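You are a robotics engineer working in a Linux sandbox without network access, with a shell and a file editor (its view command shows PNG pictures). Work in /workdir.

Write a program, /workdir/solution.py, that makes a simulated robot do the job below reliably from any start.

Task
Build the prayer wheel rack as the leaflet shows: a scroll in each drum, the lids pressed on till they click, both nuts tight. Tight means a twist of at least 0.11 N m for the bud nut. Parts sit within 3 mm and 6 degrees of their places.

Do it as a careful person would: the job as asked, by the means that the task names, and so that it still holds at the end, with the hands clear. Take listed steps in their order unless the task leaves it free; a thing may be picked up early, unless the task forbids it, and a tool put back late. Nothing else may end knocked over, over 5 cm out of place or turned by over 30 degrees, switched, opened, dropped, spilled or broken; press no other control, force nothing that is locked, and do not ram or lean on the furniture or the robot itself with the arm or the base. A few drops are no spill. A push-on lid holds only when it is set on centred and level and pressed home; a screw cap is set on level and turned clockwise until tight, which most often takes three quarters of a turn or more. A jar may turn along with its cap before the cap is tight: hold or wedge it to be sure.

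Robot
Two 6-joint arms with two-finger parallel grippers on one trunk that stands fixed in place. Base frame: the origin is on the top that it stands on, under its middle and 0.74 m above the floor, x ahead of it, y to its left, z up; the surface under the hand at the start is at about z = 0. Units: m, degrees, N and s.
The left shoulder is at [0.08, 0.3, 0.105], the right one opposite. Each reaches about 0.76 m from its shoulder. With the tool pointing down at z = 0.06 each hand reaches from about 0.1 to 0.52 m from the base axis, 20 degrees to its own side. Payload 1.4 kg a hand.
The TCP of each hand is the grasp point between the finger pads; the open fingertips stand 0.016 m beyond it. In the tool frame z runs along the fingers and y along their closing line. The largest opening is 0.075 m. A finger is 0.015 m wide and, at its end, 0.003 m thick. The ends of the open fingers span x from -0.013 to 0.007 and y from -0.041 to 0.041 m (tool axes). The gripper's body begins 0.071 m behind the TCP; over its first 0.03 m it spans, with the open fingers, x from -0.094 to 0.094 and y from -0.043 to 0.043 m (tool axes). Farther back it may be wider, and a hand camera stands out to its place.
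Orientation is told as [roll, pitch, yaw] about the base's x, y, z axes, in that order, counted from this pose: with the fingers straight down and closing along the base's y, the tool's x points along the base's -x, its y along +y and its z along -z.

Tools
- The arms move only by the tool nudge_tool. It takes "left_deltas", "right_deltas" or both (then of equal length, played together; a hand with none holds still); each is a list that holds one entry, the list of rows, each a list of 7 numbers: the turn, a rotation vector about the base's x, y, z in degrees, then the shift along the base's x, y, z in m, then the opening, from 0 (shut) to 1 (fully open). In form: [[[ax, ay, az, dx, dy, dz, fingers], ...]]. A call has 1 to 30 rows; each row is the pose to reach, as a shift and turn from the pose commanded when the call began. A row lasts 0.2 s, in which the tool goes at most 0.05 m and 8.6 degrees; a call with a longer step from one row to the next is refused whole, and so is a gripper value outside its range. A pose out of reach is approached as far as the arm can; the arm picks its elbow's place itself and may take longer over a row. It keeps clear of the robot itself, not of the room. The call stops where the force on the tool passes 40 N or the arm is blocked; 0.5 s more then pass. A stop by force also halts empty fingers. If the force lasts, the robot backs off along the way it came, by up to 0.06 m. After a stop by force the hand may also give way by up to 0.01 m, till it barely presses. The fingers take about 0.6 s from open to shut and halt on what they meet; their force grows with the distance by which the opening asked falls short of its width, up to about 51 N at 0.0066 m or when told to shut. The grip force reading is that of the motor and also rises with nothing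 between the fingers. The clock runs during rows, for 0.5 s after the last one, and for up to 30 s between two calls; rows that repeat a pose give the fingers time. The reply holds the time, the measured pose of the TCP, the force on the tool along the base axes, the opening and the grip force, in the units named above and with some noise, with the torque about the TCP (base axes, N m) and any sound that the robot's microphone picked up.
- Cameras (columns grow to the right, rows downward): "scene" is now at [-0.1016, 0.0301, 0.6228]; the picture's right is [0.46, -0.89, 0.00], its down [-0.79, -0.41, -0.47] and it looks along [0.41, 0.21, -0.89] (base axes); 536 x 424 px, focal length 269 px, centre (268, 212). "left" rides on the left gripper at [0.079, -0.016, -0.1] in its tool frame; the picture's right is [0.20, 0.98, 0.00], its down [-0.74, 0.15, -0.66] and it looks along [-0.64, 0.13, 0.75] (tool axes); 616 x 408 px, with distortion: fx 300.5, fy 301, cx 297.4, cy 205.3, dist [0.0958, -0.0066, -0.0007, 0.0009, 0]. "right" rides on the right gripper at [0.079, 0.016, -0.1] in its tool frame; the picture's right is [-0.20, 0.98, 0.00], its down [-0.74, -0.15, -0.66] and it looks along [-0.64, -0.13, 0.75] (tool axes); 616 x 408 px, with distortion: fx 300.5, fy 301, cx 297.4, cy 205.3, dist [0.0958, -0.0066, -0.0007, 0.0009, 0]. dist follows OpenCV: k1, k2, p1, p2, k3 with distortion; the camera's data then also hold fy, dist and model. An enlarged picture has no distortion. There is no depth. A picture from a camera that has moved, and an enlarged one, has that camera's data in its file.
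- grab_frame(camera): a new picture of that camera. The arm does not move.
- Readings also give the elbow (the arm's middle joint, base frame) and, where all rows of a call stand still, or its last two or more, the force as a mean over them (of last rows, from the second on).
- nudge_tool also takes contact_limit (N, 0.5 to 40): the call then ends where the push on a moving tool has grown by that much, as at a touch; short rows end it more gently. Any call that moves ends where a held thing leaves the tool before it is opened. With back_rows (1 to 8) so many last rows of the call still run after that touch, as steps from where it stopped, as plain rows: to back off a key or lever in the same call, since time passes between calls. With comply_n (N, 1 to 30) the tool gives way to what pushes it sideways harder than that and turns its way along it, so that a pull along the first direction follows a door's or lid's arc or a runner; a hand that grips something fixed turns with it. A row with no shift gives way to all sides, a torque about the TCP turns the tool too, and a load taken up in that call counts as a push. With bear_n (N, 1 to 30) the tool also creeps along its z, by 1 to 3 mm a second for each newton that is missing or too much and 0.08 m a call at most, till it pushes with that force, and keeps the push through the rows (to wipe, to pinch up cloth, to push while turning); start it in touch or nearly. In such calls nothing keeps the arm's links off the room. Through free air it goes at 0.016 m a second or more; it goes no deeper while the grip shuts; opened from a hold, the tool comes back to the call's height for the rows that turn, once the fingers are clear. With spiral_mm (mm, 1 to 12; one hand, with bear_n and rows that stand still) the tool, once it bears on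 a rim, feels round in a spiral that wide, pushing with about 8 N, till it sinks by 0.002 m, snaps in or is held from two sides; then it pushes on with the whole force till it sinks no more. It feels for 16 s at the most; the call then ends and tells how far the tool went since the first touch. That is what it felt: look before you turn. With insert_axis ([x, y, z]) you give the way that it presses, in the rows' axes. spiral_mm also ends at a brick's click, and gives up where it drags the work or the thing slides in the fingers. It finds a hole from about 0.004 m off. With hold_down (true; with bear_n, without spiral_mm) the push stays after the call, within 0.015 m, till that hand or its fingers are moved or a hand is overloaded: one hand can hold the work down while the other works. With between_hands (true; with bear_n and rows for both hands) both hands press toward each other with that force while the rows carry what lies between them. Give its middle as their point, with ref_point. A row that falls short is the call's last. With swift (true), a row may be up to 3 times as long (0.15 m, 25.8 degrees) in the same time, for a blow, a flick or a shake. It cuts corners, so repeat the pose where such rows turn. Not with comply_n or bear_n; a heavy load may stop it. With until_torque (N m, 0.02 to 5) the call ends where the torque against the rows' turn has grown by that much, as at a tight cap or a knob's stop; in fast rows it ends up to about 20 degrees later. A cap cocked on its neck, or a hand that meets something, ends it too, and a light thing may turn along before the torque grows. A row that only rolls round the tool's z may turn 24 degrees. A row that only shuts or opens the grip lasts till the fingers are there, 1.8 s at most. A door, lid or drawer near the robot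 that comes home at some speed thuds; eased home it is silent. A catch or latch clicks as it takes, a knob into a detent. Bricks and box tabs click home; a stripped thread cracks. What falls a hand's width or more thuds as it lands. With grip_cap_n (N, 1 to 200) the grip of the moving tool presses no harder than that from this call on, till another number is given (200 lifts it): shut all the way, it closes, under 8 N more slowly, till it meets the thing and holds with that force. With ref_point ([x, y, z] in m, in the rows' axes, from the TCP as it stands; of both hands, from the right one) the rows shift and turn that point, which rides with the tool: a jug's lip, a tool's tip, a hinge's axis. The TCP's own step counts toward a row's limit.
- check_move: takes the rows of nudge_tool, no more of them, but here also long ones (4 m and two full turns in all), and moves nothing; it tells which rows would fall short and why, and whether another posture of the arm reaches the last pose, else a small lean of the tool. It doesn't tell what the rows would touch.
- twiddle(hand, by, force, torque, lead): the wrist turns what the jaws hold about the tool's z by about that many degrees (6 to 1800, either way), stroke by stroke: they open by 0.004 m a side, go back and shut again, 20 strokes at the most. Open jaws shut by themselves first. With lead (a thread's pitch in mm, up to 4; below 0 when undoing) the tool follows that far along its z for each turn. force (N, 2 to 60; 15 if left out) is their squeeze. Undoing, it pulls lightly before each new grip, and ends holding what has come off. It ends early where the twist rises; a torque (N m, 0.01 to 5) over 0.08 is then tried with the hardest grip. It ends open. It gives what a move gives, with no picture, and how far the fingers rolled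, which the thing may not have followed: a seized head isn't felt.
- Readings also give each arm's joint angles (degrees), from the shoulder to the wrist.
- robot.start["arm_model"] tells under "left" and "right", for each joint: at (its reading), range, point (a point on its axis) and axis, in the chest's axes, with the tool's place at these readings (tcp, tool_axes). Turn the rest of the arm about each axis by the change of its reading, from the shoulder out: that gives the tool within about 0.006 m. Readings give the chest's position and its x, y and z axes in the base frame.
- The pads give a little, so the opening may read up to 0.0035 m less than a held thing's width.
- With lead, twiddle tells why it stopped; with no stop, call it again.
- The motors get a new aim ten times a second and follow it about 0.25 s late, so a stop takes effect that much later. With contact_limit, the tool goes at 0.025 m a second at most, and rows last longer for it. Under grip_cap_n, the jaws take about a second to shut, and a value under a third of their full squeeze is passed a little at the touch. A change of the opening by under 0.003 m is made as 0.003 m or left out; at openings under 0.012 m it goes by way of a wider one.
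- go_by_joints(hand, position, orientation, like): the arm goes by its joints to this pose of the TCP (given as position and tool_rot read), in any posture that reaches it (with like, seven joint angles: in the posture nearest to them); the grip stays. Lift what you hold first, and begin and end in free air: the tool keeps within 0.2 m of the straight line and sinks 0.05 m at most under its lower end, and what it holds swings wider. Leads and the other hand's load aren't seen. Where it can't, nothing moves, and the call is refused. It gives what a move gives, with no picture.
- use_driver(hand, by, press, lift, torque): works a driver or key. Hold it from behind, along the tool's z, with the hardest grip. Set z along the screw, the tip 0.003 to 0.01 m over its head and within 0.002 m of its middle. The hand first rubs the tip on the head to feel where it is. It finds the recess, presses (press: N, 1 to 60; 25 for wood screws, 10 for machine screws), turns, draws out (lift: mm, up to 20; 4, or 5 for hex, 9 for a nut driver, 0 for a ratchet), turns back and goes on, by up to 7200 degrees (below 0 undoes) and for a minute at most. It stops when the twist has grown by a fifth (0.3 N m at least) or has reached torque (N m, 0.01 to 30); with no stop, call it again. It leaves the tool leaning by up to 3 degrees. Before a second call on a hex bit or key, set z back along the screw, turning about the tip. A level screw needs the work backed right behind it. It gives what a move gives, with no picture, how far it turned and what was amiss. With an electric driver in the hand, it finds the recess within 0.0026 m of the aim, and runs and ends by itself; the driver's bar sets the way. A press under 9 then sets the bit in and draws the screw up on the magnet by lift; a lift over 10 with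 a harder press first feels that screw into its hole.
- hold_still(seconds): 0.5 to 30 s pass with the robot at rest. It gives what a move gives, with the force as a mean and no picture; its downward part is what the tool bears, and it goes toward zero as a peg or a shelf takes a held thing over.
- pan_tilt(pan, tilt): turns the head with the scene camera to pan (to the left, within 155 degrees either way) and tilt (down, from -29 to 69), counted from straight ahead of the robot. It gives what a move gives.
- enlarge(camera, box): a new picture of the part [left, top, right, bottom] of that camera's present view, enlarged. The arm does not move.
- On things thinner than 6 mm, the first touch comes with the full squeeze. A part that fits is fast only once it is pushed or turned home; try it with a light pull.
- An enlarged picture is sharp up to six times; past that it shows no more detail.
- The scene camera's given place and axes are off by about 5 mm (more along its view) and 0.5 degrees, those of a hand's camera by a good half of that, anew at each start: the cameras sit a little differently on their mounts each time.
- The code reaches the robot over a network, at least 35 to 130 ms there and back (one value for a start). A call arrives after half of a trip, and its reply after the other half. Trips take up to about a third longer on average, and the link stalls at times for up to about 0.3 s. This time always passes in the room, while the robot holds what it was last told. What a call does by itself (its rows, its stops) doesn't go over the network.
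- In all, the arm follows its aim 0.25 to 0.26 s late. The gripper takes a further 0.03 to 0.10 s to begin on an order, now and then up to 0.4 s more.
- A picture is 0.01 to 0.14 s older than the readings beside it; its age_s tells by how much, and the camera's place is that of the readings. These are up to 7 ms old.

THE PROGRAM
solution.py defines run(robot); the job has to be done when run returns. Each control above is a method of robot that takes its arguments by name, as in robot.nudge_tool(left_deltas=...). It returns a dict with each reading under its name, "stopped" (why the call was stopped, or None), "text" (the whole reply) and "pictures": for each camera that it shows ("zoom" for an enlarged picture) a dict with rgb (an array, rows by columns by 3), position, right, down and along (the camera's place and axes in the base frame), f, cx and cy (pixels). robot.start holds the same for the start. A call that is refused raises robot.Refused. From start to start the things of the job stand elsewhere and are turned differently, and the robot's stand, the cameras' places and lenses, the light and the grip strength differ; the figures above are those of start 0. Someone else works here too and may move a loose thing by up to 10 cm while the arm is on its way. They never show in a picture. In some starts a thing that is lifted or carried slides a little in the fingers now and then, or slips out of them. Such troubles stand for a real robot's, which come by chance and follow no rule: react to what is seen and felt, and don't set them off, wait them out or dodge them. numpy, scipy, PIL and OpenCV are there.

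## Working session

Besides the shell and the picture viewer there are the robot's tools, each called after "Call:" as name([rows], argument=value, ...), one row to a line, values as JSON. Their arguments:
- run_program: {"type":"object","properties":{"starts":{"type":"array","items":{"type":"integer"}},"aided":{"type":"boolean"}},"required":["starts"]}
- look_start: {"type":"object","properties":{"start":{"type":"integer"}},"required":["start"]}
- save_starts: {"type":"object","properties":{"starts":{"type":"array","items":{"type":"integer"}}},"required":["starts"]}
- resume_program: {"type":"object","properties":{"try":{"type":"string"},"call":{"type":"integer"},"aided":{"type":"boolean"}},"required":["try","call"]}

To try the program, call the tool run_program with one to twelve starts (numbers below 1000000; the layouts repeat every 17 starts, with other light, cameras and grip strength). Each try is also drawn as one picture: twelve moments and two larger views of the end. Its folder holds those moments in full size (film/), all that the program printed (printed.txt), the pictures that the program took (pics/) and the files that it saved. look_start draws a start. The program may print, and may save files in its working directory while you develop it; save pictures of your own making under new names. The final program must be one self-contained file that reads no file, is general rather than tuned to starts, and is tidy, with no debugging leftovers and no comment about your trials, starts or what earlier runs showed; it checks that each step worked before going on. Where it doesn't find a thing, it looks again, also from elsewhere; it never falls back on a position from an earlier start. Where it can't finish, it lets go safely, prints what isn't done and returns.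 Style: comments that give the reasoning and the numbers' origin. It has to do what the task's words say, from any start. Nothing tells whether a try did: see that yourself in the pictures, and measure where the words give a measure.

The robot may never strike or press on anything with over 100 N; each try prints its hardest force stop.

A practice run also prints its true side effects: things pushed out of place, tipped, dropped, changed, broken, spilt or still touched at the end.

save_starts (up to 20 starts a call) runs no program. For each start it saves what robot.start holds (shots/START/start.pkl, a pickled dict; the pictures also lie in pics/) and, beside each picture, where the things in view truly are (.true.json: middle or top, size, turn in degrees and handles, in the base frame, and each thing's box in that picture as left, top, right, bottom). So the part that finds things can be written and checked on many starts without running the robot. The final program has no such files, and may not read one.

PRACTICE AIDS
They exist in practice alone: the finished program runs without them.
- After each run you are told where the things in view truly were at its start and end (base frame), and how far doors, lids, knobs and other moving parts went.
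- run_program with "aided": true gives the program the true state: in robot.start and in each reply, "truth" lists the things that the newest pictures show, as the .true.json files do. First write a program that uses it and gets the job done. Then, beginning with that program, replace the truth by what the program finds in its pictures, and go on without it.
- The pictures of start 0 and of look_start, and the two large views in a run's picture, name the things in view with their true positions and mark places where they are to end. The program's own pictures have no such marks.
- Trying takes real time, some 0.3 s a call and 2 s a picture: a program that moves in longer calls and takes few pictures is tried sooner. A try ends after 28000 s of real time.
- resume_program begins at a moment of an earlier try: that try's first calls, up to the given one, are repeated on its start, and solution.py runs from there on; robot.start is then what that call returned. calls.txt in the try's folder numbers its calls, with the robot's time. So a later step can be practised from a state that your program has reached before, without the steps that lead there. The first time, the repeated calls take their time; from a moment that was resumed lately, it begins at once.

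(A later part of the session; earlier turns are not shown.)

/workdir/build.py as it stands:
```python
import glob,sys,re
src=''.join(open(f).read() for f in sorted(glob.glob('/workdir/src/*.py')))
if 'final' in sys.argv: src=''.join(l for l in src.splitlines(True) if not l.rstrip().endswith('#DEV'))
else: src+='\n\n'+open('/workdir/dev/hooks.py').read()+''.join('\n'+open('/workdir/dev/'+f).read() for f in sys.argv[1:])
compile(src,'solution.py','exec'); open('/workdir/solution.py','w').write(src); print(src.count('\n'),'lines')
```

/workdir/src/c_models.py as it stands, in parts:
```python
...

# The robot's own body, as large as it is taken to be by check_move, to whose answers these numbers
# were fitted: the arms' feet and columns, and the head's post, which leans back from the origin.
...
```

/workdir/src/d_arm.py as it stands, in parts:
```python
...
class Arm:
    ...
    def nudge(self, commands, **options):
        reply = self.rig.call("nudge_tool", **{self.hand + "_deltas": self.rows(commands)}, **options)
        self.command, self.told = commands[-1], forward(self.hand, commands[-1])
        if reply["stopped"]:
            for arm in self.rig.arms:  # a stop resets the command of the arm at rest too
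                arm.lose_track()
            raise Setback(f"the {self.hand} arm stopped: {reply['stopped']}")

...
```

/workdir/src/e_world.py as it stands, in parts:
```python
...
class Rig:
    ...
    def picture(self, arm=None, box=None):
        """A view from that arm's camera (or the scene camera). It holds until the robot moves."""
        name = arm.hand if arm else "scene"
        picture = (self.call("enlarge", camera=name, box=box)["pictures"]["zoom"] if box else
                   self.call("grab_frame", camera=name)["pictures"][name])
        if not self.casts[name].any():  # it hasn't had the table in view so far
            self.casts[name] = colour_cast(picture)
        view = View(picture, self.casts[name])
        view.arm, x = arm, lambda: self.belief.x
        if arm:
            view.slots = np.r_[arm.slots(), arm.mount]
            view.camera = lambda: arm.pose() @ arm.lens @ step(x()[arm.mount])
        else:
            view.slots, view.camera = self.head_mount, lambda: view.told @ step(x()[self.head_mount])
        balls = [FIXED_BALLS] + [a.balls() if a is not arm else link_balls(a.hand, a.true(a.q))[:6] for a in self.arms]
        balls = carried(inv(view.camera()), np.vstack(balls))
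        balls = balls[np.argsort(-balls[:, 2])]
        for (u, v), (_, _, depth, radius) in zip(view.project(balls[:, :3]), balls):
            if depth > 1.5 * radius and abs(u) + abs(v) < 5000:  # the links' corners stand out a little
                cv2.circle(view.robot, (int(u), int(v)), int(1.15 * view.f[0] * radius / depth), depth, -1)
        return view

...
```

View /tmp/o.png

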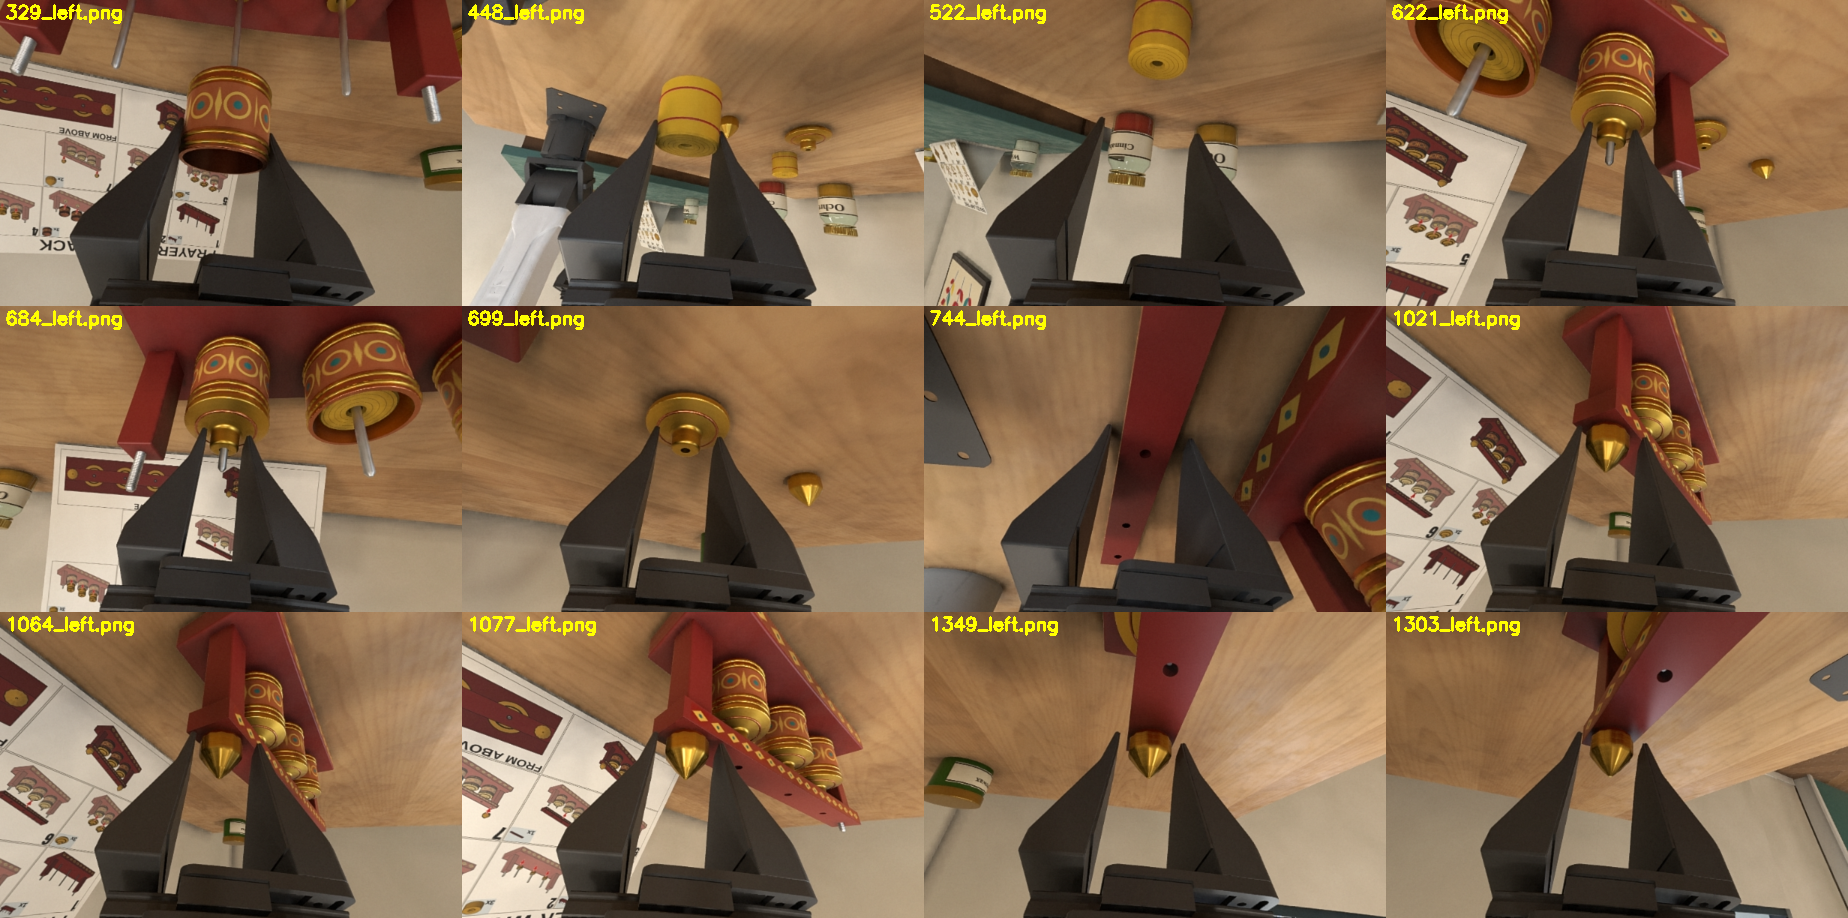

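Call:
run_program(starts=[2046,2047,2048,2049,2050,2051])

```text
start 2046: the program ran to its end; ended at 1090 s after 1250 calls; force stops 0; side effects: none; picture: runs/050_start2046/film.png
truly, at the start (base frame, m): wheel stand middle [0.286, 0.299, 0.066], turned 88.0 degrees; bearing bush middle [0.409, 0.413, 0.005], turned -101.0 degrees; wheel drum middle [0.136, 0.473, 0.024], turned -77.0 degrees; paper scroll middle [0.332, 0.558, 0.019], turned 88.0 degrees; bearing bush middle [0.386, 0.272, 0.005], turned -137.0 degrees; wheel drum middle [0.152, 0.616, 0.024], turned -127.0 degrees; paper scroll middle [0.098, -0.084, 0.019], turned 154.0 degrees; bearing bush middle [0.218, -0.292, 0.005], turned 11.0 degrees; wheel drum middle [0.134, 0.2, 0.024], turned -73.0 degrees; paper scroll middle [0.527, -0.006, 0.019], turned 176.0 degrees; top rail middle [0.204, 0.269, 0.008], turned -91.0 degrees; drum lid middle [0.402, 0.347, 0.013], turned -139.0 degrees; drum lid middle [0.269, -0.084, 0.013], turned -16.0 degrees; drum lid middle [0.102, 0.016, 0.013], turned 156.0 degrees; bud nut middle [0.222, 0.677, 0.014], turned -19.0 degrees; bud nut middle [0.222, 0.041, 0.014], turned -24.0 degrees
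truly, at the end (base frame, m): wheel stand middle [0.286, 0.299, 0.066], turned 88.0 degrees; wheel drum middle [0.286, 0.299, 0.059], turned -171.0 degrees; wheel drum middle [0.283, 0.223, 0.059], turned 39.0 degrees; top rail middle [0.286, 0.299, 0.114], turned 88.0 degrees; drum lid middle [0.288, 0.375, 0.09], turned -157.0 degrees; drum lid middle [0.283, 0.223, 0.09], turned 34.0 degrees; bud nut middle [0.282, 0.171, 0.135], turned -136.0 degrees; bud nut middle [0.29, 0.427, 0.135], turned 57.0 degrees; lid middle [0.545, -0.33, 0.104], turned -90.0 degrees; leaflet middle [0.554, 0.378, 0.133], turned -90.0 degrees; cinnabar jar middle [0.545, -0.33, 0.054], turned -90.0 degrees
nut: tight at 0.23 N m
nut: tight at 0.21 N m
The rack is built.

start 2047: the program ran to its end; ended at 1159 s after 1321 calls; force stops 0; side effects: none; picture: runs/050_start2047/film.png
truly, at the start (base frame, m): wheel stand middle [0.29, 0.07, 0.066], turned -90.0 degrees; bearing bush middle [0.411, 0.181, 0.005], turned 57.0 degrees; wheel drum middle [0.225, 0.287, 0.024], turned -46.0 degrees; paper scroll middle [0.355, 0.516, 0.019], turned -108.0 degrees; wheel drum middle [0.394, 0.416, 0.024], turned -16.0 degrees; paper scroll middle [0.096, -0.003, 0.019], turned -134.0 degrees; bearing bush middle [0.078, 0.11, 0.005], turned 67.0 degrees; wheel drum middle [0.293, -0.256, 0.024], turned -133.0 degrees; paper scroll middle [0.389, -0.018, 0.019], turned -66.0 degrees; top rail middle [0.198, -0.033, 0.008], turned -86.0 degrees; drum lid middle [0.034, -0.114, 0.013], turned -3.0 degrees; drum lid middle [0.364, -0.136, 0.013], turned 174.0 degrees; bud nut middle [0.2, 0.166, 0.014], turned -111.0 degrees; bud nut middle [0.409, -0.277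, 0.014], turned 114.0 degrees; lid middle [0.635, -0.43, 0.104], turned -90.0 degrees; lid middle [0.545, -0.53, 0.104], turned -90.0 degrees
truly, at the end (base frame, m): wheel stand middle [0.29, 0.07, 0.066], turned -90.0 degrees; wheel drum middle [0.29, 0.07, 0.059], turned -137.0 degrees; wheel drum middle [0.29, 0.146, 0.059], turned -160.0 degrees; wheel drum middle [0.289, -0.006, 0.059], turned -80.0 degrees; top rail middle [0.29, 0.071, 0.114], turned -90.0 degrees; drum lid middle [0.29, 0.146, 0.09], turned 45.0 degrees; drum lid middle [0.289, -0.006, 0.09], turned -26.0 degrees; drum lid middle [0.29, 0.07, 0.09], turned -157.0 degrees; bud nut middle [0.29, 0.198, 0.135], turned -59.0 degrees; bud nut middle [0.29, -0.058, 0.135], turned 144.0 degrees; lid middle [0.545, -0.53, 0.104], turned -90.0 degrees; cinnabar jar middle [0.545, -0.53, 0.054], turned -90.0 degrees; lid middle [0.585, 0.61, 0.065], turned -90.0 degrees
drum: the drum isn't where the move was planned
nut: tight at 0.27 N m
nut: tight at 0.27 N m
The rack is built.

start 2048: the program ran to its end; ended at 1279 s after 1431 calls; force stops 0; side effects: none; picture: runs/050_start2048/film.png
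truly, at the start (base frame, m): wheel stand middle [0.44, -0.235, 0.066], turned -49.0 degrees; bearing bush middle [0.43, -0.105, 0.005], turned 169.0 degrees; wheel drum middle [-0.072, -0.083, 0.024], turned -138.0 degrees; paper scroll middle [0.029, -0.142, 0.019], turned 66.0 degrees; bearing bush middle [0.404, -0.021, 0.005], turned -45.0 degrees; wheel drum middle [0.179, -0.06, 0.024], turned -73.0 degrees; paper scroll middle [0.583, -0.437, 0.019], turned 102.0 degrees; wheel drum middle [0.668, -0.67, 0.024], turned 79.0 degrees; paper scroll middle [0.513, -0.482, 0.019], turned 47.0 degrees; top rail middle [0.275, -0.387, 0.008], turned 10.0 degrees; drum lid middle [0.257, 0.112, 0.013], turned 32.0 degrees; drum lid middle [0.684, -0.543, 0.013], turned -97.0 degrees; drum lid middle [0.652, -0.311, 0.013], turned -178.0 degrees; bud nut middle [0.271, -0.112, 0.014], turned 104.0 degrees; bud nut middle [0.419, -0.426, 0.014], turned 46.0 degrees; lid middle [0.265, 0.35, 0.065], turned -45.0 degrees
truly, at the end (base frame, m): wheel stand middle [0.44, -0.235, 0.066], turned -49.0 degrees; bearing bush middle [0.44, -0.236, 0.031], turned 168.0 degrees; wheel drum middle [0.44, -0.235, 0.059], turned 127.0 degrees; wheel drum middle [0.39, -0.178, 0.059], turned -168.0 degrees; bearing bush middle [0.39, -0.178, 0.031], turned -86.0 degrees; wheel drum middle [0.491, -0.292, 0.059], turned 131.0 degrees; top rail middle [0.44, -0.236, 0.114], turned -49.0 degrees; drum lid middle [0.39, -0.178, 0.09], turned 54.0 degrees; drum lid middle [0.491, -0.292, 0.09], turned -74.0 degrees; drum lid middle [0.44, -0.235, 0.09], turned -141.0 degrees; bud nut middle [0.355, -0.139, 0.135], turned 60.0 degrees; bud nut middle [0.524, -0.332, 0.135],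 turned 62.0 degrees; beeswax tin middle [0.265, 0.35, 0.035], turned -45.0 degrees
lid: the right arm stopped: stopped in row 6 (right hand): the held thing left the tool; the commanded pose is now the measured one
lid: the right arm stopped: stopped in row 6 (right hand): the held thing left the tool; the commanded pose is now the measured one
nut: tight at 0.19 N m
nut: tight at 0.20 N m
The rack is built.

start 2049: the program ran to its end; ended at 1314 s after 1394 calls; force stops 0; side effects: none; picture: runs/050_start2049/film.png
truly, at the start (base frame, m): wheel stand middle [0.324, 0.155, 0.066], turned -163.0 degrees; bearing bush middle [0.259, 0.327, 0.005], turned 81.0 degrees; bearing bush middle [-0.002, 0.458, 0.005], turned -173.0 degrees; wheel drum middle [0.452, 0.339, 0.024], turned -170.0 degrees; paper scroll middle [0.363, -0.201, 0.019], turned -70.0 degrees; bearing bush middle [0.206, -0.298, 0.005], turned -87.0 degrees; wheel drum middle [0.119, -0.141, 0.024], turned -134.0 degrees; top rail middle [0.12, 0.077, 0.008], turned 92.0 degrees; drum lid middle [0.157, 0.305, 0.013], turned 135.0 degrees; drum lid middle [0.297, -0.039, 0.013], turned -62.0 degrees; drum lid middle [0.392, -0.366, 0.013], turned -1.0 degrees; bud nut middle [0.264, -0.186, 0.014], turned 67.0 degrees; lid middle [0.635, -0.43, 0.104], turned -90.0 degrees; lid middle [0.545, -0.53, 0.104], turned -90.0 degrees; ochre jar middle [0.635, -0.43, 0.054], turned -90.0 degrees; cinnabar jar middle [0.545, -0.53, 0.054], turned -90.0 degrees
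truly, at the end (base frame, m): wheel stand middle [0.324, 0.155, 0.066], turned -163.0 degrees; wheel drum middle [0.251, 0.133, 0.059], turned -71.0 degrees; wheel drum middle [0.397, 0.176, 0.059], turned -166.0 degrees; wheel drum middle [0.324, 0.155, 0.059], turned -53.0 degrees; top rail middle [0.325, 0.155, 0.114], turned -163.0 degrees; drum lid middle [0.324, 0.155, 0.09], turned 176.0 degrees; drum lid middle [0.397, 0.176, 0.09], turned -33.0 degrees; drum lid middle [0.251, 0.133, 0.09], turned 74.0 degrees; bud nut middle [0.201, 0.119, 0.135], turned 167.0 degrees; bud nut middle [0.447, 0.192, 0.135], turned 136.0 degrees; lid middle [0.545, -0.53, 0.104], turned -90.0 degrees; cinnabar jar middle [0.545, -0.53, 0.054], turned -90.0 degrees; lid middle [0.585, 0.61, 0.065], turned -90.0 degrees
nut: tight at 0.22 N m
nut: tight at 0.35 N m
The rack is built.

start 2050: the program ran to its end; ended at 1237 s after 1333 calls; force stops 0; side effects: none; picture: runs/050_start2050/film.png
truly, at the start (base frame, m): wheel stand middle [0.335, 0.07, 0.066], turned 89.0 degrees; bearing bush middle [0.292, 0.573, 0.005], turned 75.0 degrees; wheel drum middle [0.231, 0.274, 0.024], turned -52.0 degrees; paper scroll middle [0.469, 0.323, 0.019], turned 96.0 degrees; paper scroll middle [0.243, -0.247, 0.019], turned 13.0 degrees; bearing bush middle [0.15, 0.031, 0.005], turned 96.0 degrees; wheel drum middle [0.223, -0.168, 0.024], turned 103.0 degrees; paper scroll middle [0.361, -0.256, 0.019], turned -159.0 degrees; top rail middle [0.228, 0.056, 0.008], turned -100.0 degrees; drum lid middle [0.314, 0.345, 0.013], turned 0.0 degrees; drum lid middle [0.371, -0.15, 0.013], turned -71.0 degrees; drum lid middle [0.304, -0.356,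 0.013], turned -23.0 degrees; bud nut middle [0.115, 0.134, 0.014], turned 165.0 degrees; bud nut middle [0.154, -0.119, 0.014], turned 105.0 degrees; lid middle [0.635, -0.43, 0.104], turned -90.0 degrees; lid middle [0.545, -0.53, 0.104], turned -90.0 degrees
truly, at the end (base frame, m): wheel stand middle [0.335, 0.07, 0.066], turned 89.0 degrees; wheel drum middle [0.336, 0.146, 0.059], turned -59.0 degrees; wheel drum middle [0.335, 0.07, 0.059], turned -135.0 degrees; wheel drum middle [0.334, -0.006, 0.059], turned 107.0 degrees; top rail middle [0.335, 0.071, 0.114], turned -91.0 degrees; drum lid middle [0.336, 0.146, 0.09], turned -43.0 degrees; drum lid middle [0.335, 0.07, 0.09], turned -43.0 degrees; drum lid middle [0.334, -0.006, 0.09], turned 31.0 degrees; bud nut middle [0.333, -0.058, 0.135], turned 113.0 degrees; bud nut middle [0.337, 0.198, 0.135], turned 125.0 degrees; lid middle [0.545, -0.53, 0.104], turned -90.0 degrees; cinnabar jar middle [0.545, -0.53, 0.054], turned -90.0 degrees; lid middle [0.585, 0.61, 0.065], turned -90.0 degrees; beeswax tin middle [0.585, 0.61, 0.035], turned -90.0 degrees
drum: the drum isn't where the move was planned
nut: tight at 0.19 N m
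nut: tight at 0.25 N m
The rack is built.

start 2051: the program ran to its end; ended at 1094 s after 1206 calls; force stops 0; side effects: none; picture: runs/050_start2051/film.png
truly, at the start (base frame, m): wheel stand middle [0.29, -0.03, 0.066], turned -90.0 degrees; bearing bush middle [0.138, -0.041, 0.005], turned 87.0 degrees; wheel drum middle [0.327, 0.433, 0.024], turned 73.0 degrees; paper scroll middle [0.44, 0.256, 0.019], turned -9.0 degrees; bearing bush middle [0.374, 0.252, 0.005], turned -121.0 degrees; wheel drum middle [0.44, 0.34, 0.024], turned 12.0 degrees; bearing bush middle [0.452, -0.217, 0.005], turned -11.0 degrees; wheel drum middle [0.277, -0.295, 0.024], turned 32.0 degrees; paper scroll middle [0.127, -0.13, 0.019], turned 175.0 degrees; top rail middle [0.197, -0.03, 0.008], turned -90.0 degrees; drum lid middle [0.41, 0.101, 0.013], turned 17.0 degrees; drum lid middle [0.089, -0.522, 0.013], turned 8.0 degrees; drum lid middle [0.444, -0.346, 0.013], turned -48.0 degrees; bud nut middle [0.302, 0.167, 0.014], turned 98.0 degrees; bud nut middle [0.414, -0.469, 0.014], turned 125.0 degrees; lid middle [0.585, 0.51, 0.065], turned -90.0 degrees
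truly, at the end (base frame, m): wheel stand middle [0.29, -0.03, 0.066], turned -90.0 degrees; wheel drum middle [0.29, 0.046, 0.059], turned -17.0 degrees; wheel drum middle [0.289, -0.106, 0.059], turned -55.0 degrees; wheel drum middle [0.289, -0.03, 0.059], turned 86.0 degrees; top rail middle [0.289, -0.029, 0.114], turned -90.0 degrees; drum lid middle [0.29, 0.046, 0.09], turned 11.0 degrees; drum lid middle [0.289, -0.03, 0.09], turned 146.0 degrees; drum lid middle [0.289, -0.106, 0.09], turned -6.0 degrees; bud nut middle [0.29, 0.098, 0.135], turned 142.0 degrees; bud nut middle [0.289, -0.158, 0.135], turned 170.0 degrees; lid middle [0.545, -0.63, 0.104], turned -90.0 degrees; cinnabar jar middle [0.545, -0.63, 0.054], turned -90.0 degrees; lid middle [0.585, 0.51, 0.065], turned -90.0 degrees
nut: tight at 0.31 N m
nut: tight at 0.29 N m
The rack is built.
```

```bash
cd /workdir; cat > dev/endpics.py <<'E'
import glob,os,sys,cv2,numpy as np
rows=[]
for run in sys.argv[1:]:
    P=sorted([f for f in glob.glob(f'/workdir/runs/{run}/pics/*.png') if 'zoom' not in f and 'scene' not in f],key=lambda f:int(os.path.basename(f).split('_')[0]))
    sel=[P[int(t*(len(P)-1))] for t in (0.5,0.55,0.6,0.65,0.75,0.82,0.9,1)]
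    ims=[cv2.putText(cv2.resize(cv2.imread(f),(462,306)),run[-4:]+' '+os.path.basename(f),(5,18),0,.6,(0,255,255),2) for f in sel]
    rows+=[np.hstack(ims[:4]),np.hstack(ims[4:])]
cv2.imwrite('/tmp/o.png',np.vstack(rows))
E
python dev/endpics.py 050_start2046 050_start2050
```

```text
(no output)
```

View /tmp/o.png

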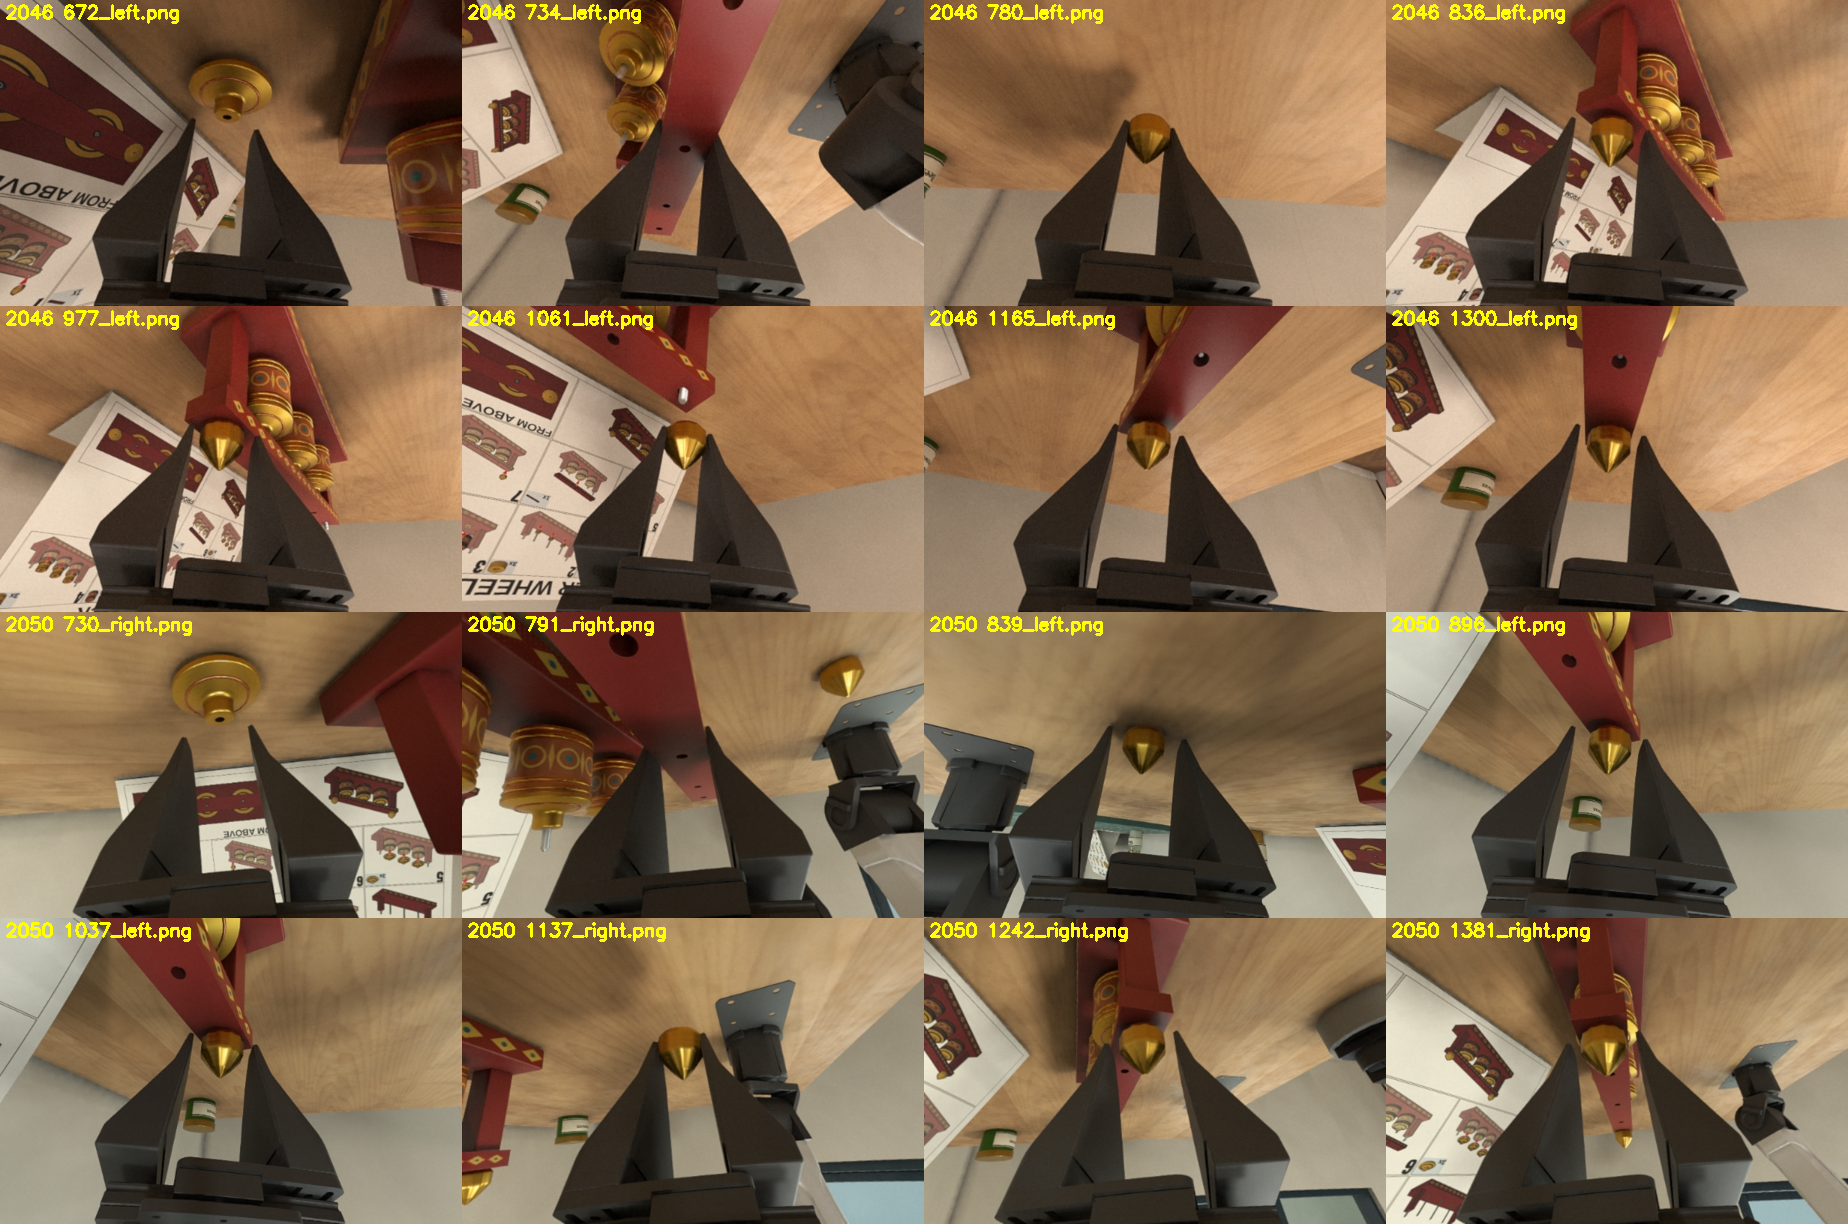

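Call:
run_program(starts=[2052,2053,2054,2055,2056])

```text
start 2052: the program ran to its end; ended at 1074 s after 1248 calls; force stops 0; side effects: none; picture: runs/051_start2052/film.png
truly, at the start (base frame, m): wheel stand middle [0.325, 0.311, 0.066], turned -74.0 degrees; wheel drum middle [0.13, 0.555, 0.024], turned 6.0 degrees; paper scroll middle [0.123, 0.468, 0.019], turned -66.0 degrees; wheel drum middle [0.27, 0.534, 0.024], turned 74.0 degrees; paper scroll middle [0.198, -0.131, 0.019], turned -99.0 degrees; bearing bush middle [0.141, 0.25, 0.005], turned -35.0 degrees; wheel drum middle [0.366, 0.06, 0.024], turned -76.0 degrees; paper scroll middle [0.288, -0.169, 0.019], turned -157.0 degrees; top rail middle [0.21, 0.279, 0.008], turned -89.0 degrees; drum lid middle [0.184, 0.752, 0.013], turned -90.0 degrees; drum lid middle [0.448, -0.001, 0.013], turned 168.0 degrees; drum lid middle [0.142, 0.05, 0.013], turned -156.0 degrees; bud nut middle [0.297, 0.63, 0.014], turned -2.0 degrees; bud nut middle [0.317, -0.018, 0.014], turned 130.0 degrees; lid middle [0.545, -0.33, 0.104], turned -90.0 degrees; cinnabar jar middle [0.545, -0.33, 0.054], turned -90.0 degrees
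truly, at the end (base frame, m): wheel stand middle [0.324, 0.311, 0.066], turned -74.0 degrees; wheel drum middle [0.345, 0.238, 0.059], turned -128.0 degrees; top rail middle [0.325, 0.311, 0.114], turned -74.0 degrees; drum lid middle [0.304, 0.385, 0.09], turned -141.0 degrees; bud nut middle [0.29, 0.435, 0.135], turned -25.0 degrees; lid middle [0.545, -0.33, 0.104], turned -90.0 degrees; cinnabar jar middle [0.545, -0.33, 0.054], turned -90.0 degrees
nut: tight at 0.20 N m
nut: tight at 0.25 N m
The rack is built.

start 2053: the program ran to its end; ended at 208 s after 131 calls; force stops 0; side effects: none; picture: runs/051_start2053/film.png
truly, at the start (base frame, m): wheel stand middle [0.254, -0.301, 0.066], turned -90.0 degrees; bearing bush middle [0.228, 0.029, 0.005], turned 167.0 degrees; wheel drum middle [0.06, -0.133, 0.024], turned -175.0 degrees; paper scroll middle [0.149, 0.108, 0.019], turned -88.0 degrees; bearing bush middle [0.179, -0.156, 0.005], turned -152.0 degrees; wheel drum middle [0.307, 0.103, 0.024], turned 177.0 degrees; wheel drum middle [0.201, -0.706, 0.024], turned 10.0 degrees; paper scroll middle [0.048, -0.786, 0.019], turned 135.0 degrees; top rail middle [0.382, -0.334, 0.008], turned 79.0 degrees; drum lid middle [0.374, -0.12, 0.013], turned -164.0 degrees; drum lid middle [0.292, -0.858, 0.013], turned 74.0 degrees; drum lid middle [0.176, -0.621, 0.013], turned 6.0 degrees; bud nut middle [0.437, -0.033, 0.014], turned -18.0 degrees; bud nut middle [0.295, -0.675, 0.014], turned 48.0 degrees; lid middle [0.585, 0.21, 0.065], turned -90.0 degrees; beeswax tin middle [0.585, 0.21, 0.035], turned -90.0 degrees
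truly, at the end (base frame, m): wheel stand middle [0.254, -0.301, 0.066], turned -90.0 degrees; bearing bush middle [0.228, 0.029, 0.005], turned 167.0 degrees; wheel drum middle [0.06, -0.133, 0.024], turned -175.0 degrees; paper scroll middle [0.149, 0.108, 0.019], turned -88.0 degrees; bearing bush middle [0.179, -0.156, 0.005], turned -152.0 degrees; wheel drum middle [0.307, 0.103, 0.024], turned 177.0 degrees; paper scroll middle [0.398, -0.559, 0.019], turned -13.0 degrees; bearing bush middle [0.264, -0.529, 0.005], turned -91.0 degrees; wheel drum middle [0.201, -0.706, 0.024], turned 10.0 degrees; paper scroll middle [0.048, -0.786, 0.019], turned 135.0 degrees; top rail middle [0.382, -0.334, 0.008], turned 79.0 degrees; drum lid middle [0.374, -0.12, 0.013], turned -164.0 degrees; drum lid middle [0.176, -0.621, 0.013], turned 6.0 degrees; bud nut middle [0.437, -0.033, 0.014], turned -18.0 degrees; bud nut middle [0.295, -0.675, 0.014], turned 48.0 degrees; leaflet middle [0.611, -0.428, 0.133], turned -85.0 degrees
bush: no clear way for the left arm
bush: no clear way for the left arm
bush: no clear way for the left arm
bush: no clear way for the left arm
bush: no clear way for the left arm
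bush: no clear way for the left arm
bush: no clear way for the left arm
bush: no clear way for the left arm
bush: no clear way for the left arm
bush: no clear way for the left arm
bush: no clear way for the left arm
bush: no clear way for the left arm
bush: no clear way for the left arm
bush: no clear way for the left arm
bush: no clear way for the left arm
bush: no clear way for the left arm
bush: no clear way for the left arm
bush: no clear way for the left arm
bush: no clear way for the left arm
bush: no clear way for the left arm
bush: no clear way for the left arm
bush: no clear way for the left arm
bush: no clear way for the left arm
bush: no clear way for the left arm
Not done: 3 x bush, 3 x drum, 3 x scroll, 3 x lid, 1 x rail, 2 x nut

start 2054: the program ran to its end; ended at 1062 s after 1225 calls; force stops 0; side effects: none; picture: runs/051_start2054/film.png
truly, at the start (base frame, m): wheel stand middle [0.29, 0.27, 0.066], turned -90.0 degrees; bearing bush middle [0.408, 0.277, 0.005], turned 104.0 degrees; wheel drum middle [0.441, 0.518, 0.024], turned 155.0 degrees; paper scroll middle [0.141, 0.776, 0.019], turned 29.0 degrees; wheel drum middle [0.066, 0.503, 0.024], turned -27.0 degrees; paper scroll middle [0.489, -0.169, 0.019], turned 179.0 degrees; bearing bush middle [0.335, -0.044, 0.005], turned 159.0 degrees; wheel drum middle [0.185, -0.156, 0.024], turned -128.0 degrees; paper scroll middle [0.283, 0.067, 0.019], turned 167.0 degrees; top rail middle [0.173, 0.295, 0.008], turned 75.0 degrees; drum lid middle [0.164, 0.659, 0.013], turned -38.0 degrees; drum lid middle [0.427, 0.152, 0.013], turned 12.0 degrees; drum lid middle [0.284, -0.11, 0.013], turned 12.0 degrees; bud nut middle [0.21, 0.524, 0.014], turned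 -58.0 degrees; bud nut middle [0.076, 0.12, 0.014], turned -116.0 degrees; lid middle [0.545, -0.33, 0.104], turned -90.0 degrees
truly, at the end (base frame, m): wheel stand middle [0.292, 0.271, 0.066], turned -90.0 degrees; wheel drum middle [0.292, 0.347, 0.059], turned -163.0 degrees; wheel drum middle [0.292, 0.271, 0.059], turned -140.0 degrees; wheel drum middle [0.293, 0.195, 0.059], turned -110.0 degrees; top rail middle [0.291, 0.272, 0.114], turned -90.0 degrees; drum lid middle [0.292, 0.347, 0.09], turned -92.0 degrees; drum lid middle [0.293, 0.195, 0.09], turned 30.0 degrees; drum lid middle [0.292, 0.271, 0.09], turned 66.0 degrees; bud nut middle [0.291, 0.399, 0.135], turned -111.0 degrees; bud nut middle [0.292, 0.143, 0.135], turned -113.0 degrees; lid middle [0.545, -0.33, 0.104], turned -90.0 degrees; cinnabar jar middle [0.545, -0.33, 0.054], turned -90.0 degrees
nut: tight at 0.28 N m
nut: tight at 0.38 N m
The rack is built.

start 2055: the program ran to its end; ended at 1095 s after 1311 calls; force stops 0; side effects: none; picture: runs/051_start2055/film.png
truly, at the start (base frame, m): wheel stand middle [0.386, -0.192, 0.066], turned -45.0 degrees; bearing bush middle [0.193, -0.055, 0.005], turned 122.0 degrees; wheel drum middle [0.121, 0.048, 0.024], turned -47.0 degrees; paper scroll middle [0.005, 0.161, 0.019], turned 179.0 degrees; bearing bush middle [0.323, 0.079, 0.005], turned 7.0 degrees; wheel drum middle [0.079, -0.059, 0.024], turned 157.0 degrees; paper scroll middle [0.355, -0.483, 0.019], turned -104.0 degrees; bearing bush middle [0.176, -0.128, 0.005], turned -146.0 degrees; wheel drum middle [0.659, -0.18, 0.024], turned -155.0 degrees; paper scroll middle [0.627, -0.549, 0.019], turned -25.0 degrees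; top rail middle [0.28, -0.303, 0.008], turned -18.0 degrees; drum lid middle [0.242, -0.019, 0.013], turned -51.0 degrees; drum lid middle [0.403, -0.039, 0.013], turned 99.0 degrees; drum lid middle [0.536, -0.389, 0.013], turned 148.0 degrees; bud nut middle [0.313, 0.02, 0.014], turned -55.0 degrees; bud nut middle [0.567, -0.316, 0.014], turned -97.0 degrees
truly, at the end (base frame, m): wheel stand middle [0.386, -0.192, 0.066], turned -45.0 degrees; wheel drum middle [0.333, -0.138, 0.059], turned -152.0 degrees; wheel drum middle [0.386, -0.192, 0.059], turned -163.0 degrees; top rail middle [0.386, -0.192, 0.114], turned -45.0 degrees; drum lid middle [0.333, -0.138, 0.09], turned -72.0 degrees; drum lid middle [0.386, -0.192, 0.09], turned 102.0 degrees; bud nut middle [0.295, -0.102, 0.135], turned -80.0 degrees; lid middle [0.194, 0.421, 0.065], turned -45.0 degrees; beeswax tin middle [0.194, 0.421, 0.035], turned -45.0 degrees
scroll: the scroll isn't where the move was planned
nut: tight at 0.20 N m
nut: tight at 0.21 N m
The rack is built.

start 2056: the program ran to its end; ended at 1241 s after 1498 calls; force stops 0; side effects: none; picture: runs/051_start2056/film.png
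truly, at the start (base frame, m): wheel stand middle [0.456, -0.239, 0.066], turned -47.0 degrees; bearing bush middle [0.358, -0.074, 0.005], turned 33.0 degrees; wheel drum middle [0.185, -0.052, 0.024], turned 60.0 degrees; paper scroll middle [0.057, -0.125, 0.019], turned -88.0 degrees; bearing bush middle [0.273, -0.042, 0.005], turned -82.0 degrees; wheel drum middle [0.428, -0.05, 0.024], turned -76.0 degrees; paper scroll middle [0.333, -0.37, 0.019], turned -31.0 degrees; bearing bush middle [0.63, -0.291, 0.005], turned -160.0 degrees; wheel drum middle [0.708, -0.567, 0.024], turned -121.0 degrees; paper scroll middle [0.462, -0.521, 0.019], turned -133.0 degrees; top rail middle [0.381, -0.28, 0.008], turned -45.0 degrees; drum lid middle [0.248, 0.018, 0.013], turned 48.0 degrees; drum lid middle [0.539, -0.471, 0.013], turned 101.0 degrees; drum lid middle [0.653, -0.432, 0.013], turned -85.0 degrees; bud nut middle [0.265, -0.358, 0.014], turned -35.0 degrees; bud nut middle [0.792, -0.472, 0.014], turned -168.0 degrees
truly, at the end (base frame, m): wheel stand middle [0.456, -0.24, 0.066], turned -47.0 degrees; bearing bush middle [0.508, -0.296, 0.031], turned -2.0 degrees; wheel drum middle [0.404, -0.184, 0.059], turned -36.0 degrees; wheel drum middle [0.507, -0.296, 0.059], turned -125.0 degrees; paper scroll middle [0.508, -0.296, 0.057], turned -20.0 degrees; bearing bush middle [0.404, -0.183, 0.031], turned -74.0 degrees; wheel drum middle [0.456, -0.24, 0.059], turned -86.0 degrees; paper scroll middle [0.456, -0.239, 0.057], turned -98.0 degrees; top rail middle [0.456, -0.239, 0.114], turned 133.0 degrees; drum lid middle [0.404, -0.184, 0.09], turned 13.0 degrees; drum lid middle [0.456, -0.24, 0.09], turned 138.0 degrees; drum lid middle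 [0.507, -0.296, 0.09], turned -84.0 degrees; bud nut middle [0.369, -0.146, 0.135], turned 5.0 degrees; bud nut middle [0.542, -0.334, 0.135], turned -177.0 degrees
nut: tight at 0.24 N m
nut: tight at 0.21 N m
The rack is built.
```

```bash
cd /workdir; awk '{print $1,$2,$4}' runs/051_start2053/calls.txt | sed -n '45,131p' | tr '\n' ';' | sed 's/check_move/chk/g; s/nudge_tool/NUDGE/g; s/grab_frame/grab/g'; python build.py
```

```text
45 30.0 chk;46 35.4 NUDGE;47 35.5 grab;48 37.4 chk;49 37.5 chk;50 39.0 NUDGE;51 39.1 grab;52 39.6 chk;53 39.7 chk;54 42.2 NUDGE;55 42.6 chk;56 42.7 chk;57 44.8 NUDGE;58 44.9 grab;59 47.6 pan_tilt;60 47.7 grab;61 47.9 enlarge;62 50.8 go_by_joints;63 53.5 go_by_joints;64 56.2 go_by_joints;65 60.6 pan_tilt;66 60.7 grab;67 60.9 grab;68 61.3 enlarge;69 62.2 enlarge;70 62.6 enlarge;71 63.1 enlarge;72 63.5 enlarge;73 64.1 enlarge;74 65.3 grab;75 65.9 enlarge;76 66.3 enlarge;77 66.9 enlarge;78 67.4 enlarge;79 68.7 go_by_joints;80 71.5 go_by_joints;81 74.3 go_by_joints;82 77.1 go_by_joints;83 82.2 go_by_joints;84 84.9 go_by_joints;85 87.6 go_by_joints;86 90.4 go_by_joints;87 93.0 go_by_joints;88 95.7 go_by_joints;89 98.4 go_by_joints;90 101.0 go_by_joints;91 103.7 go_by_joints;92 106.3 go_by_joints;93 108.9 go_by_joints;94 111.5 go_by_joints;95 114.2 go_by_joints;96 116.8 go_by_joints;97 119.5 go_by_joints;98 122.2 go_by_joints;99 125.0 go_by_joints;100 127.7 go_by_joints;101 130.3 go_by_joints;102 133.0 go_by_joints;103 135.7 go_by_joints;104 138.4 go_by_joints;105 141.0 go_by_joints;106 143.6 go_by_joints;107 146.2 go_by_joints;108 148.8 go_by_joints;109 151.3 go_by_joints;110 153.9 go_by_joints;111 156.5 go_by_joints;112 159.1 go_by_joints;113 161.7 go_by_joints;114 164.3 go_by_joints;115 166.9 go_by_joints;116 169.6 go_by_joints;117 172.1 go_by_joints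;118 174.7 go_by_joints;119 177.2 go_by_joints;120 179.8 go_by_joints;121 182.4 go_by_joints;122 185.0 go_by_joints;123 187.7 go_by_joints;124 190.3 go_by_joints;125 192.9 go_by_joints;126 195.4 go_by_joints;127 198.1 go_by_joints;128 200.6 go_by_joints;129 203.1 go_by_joints;130 205.7 go_by_joints;131 208.3 go_by_joints;2718 lines
```

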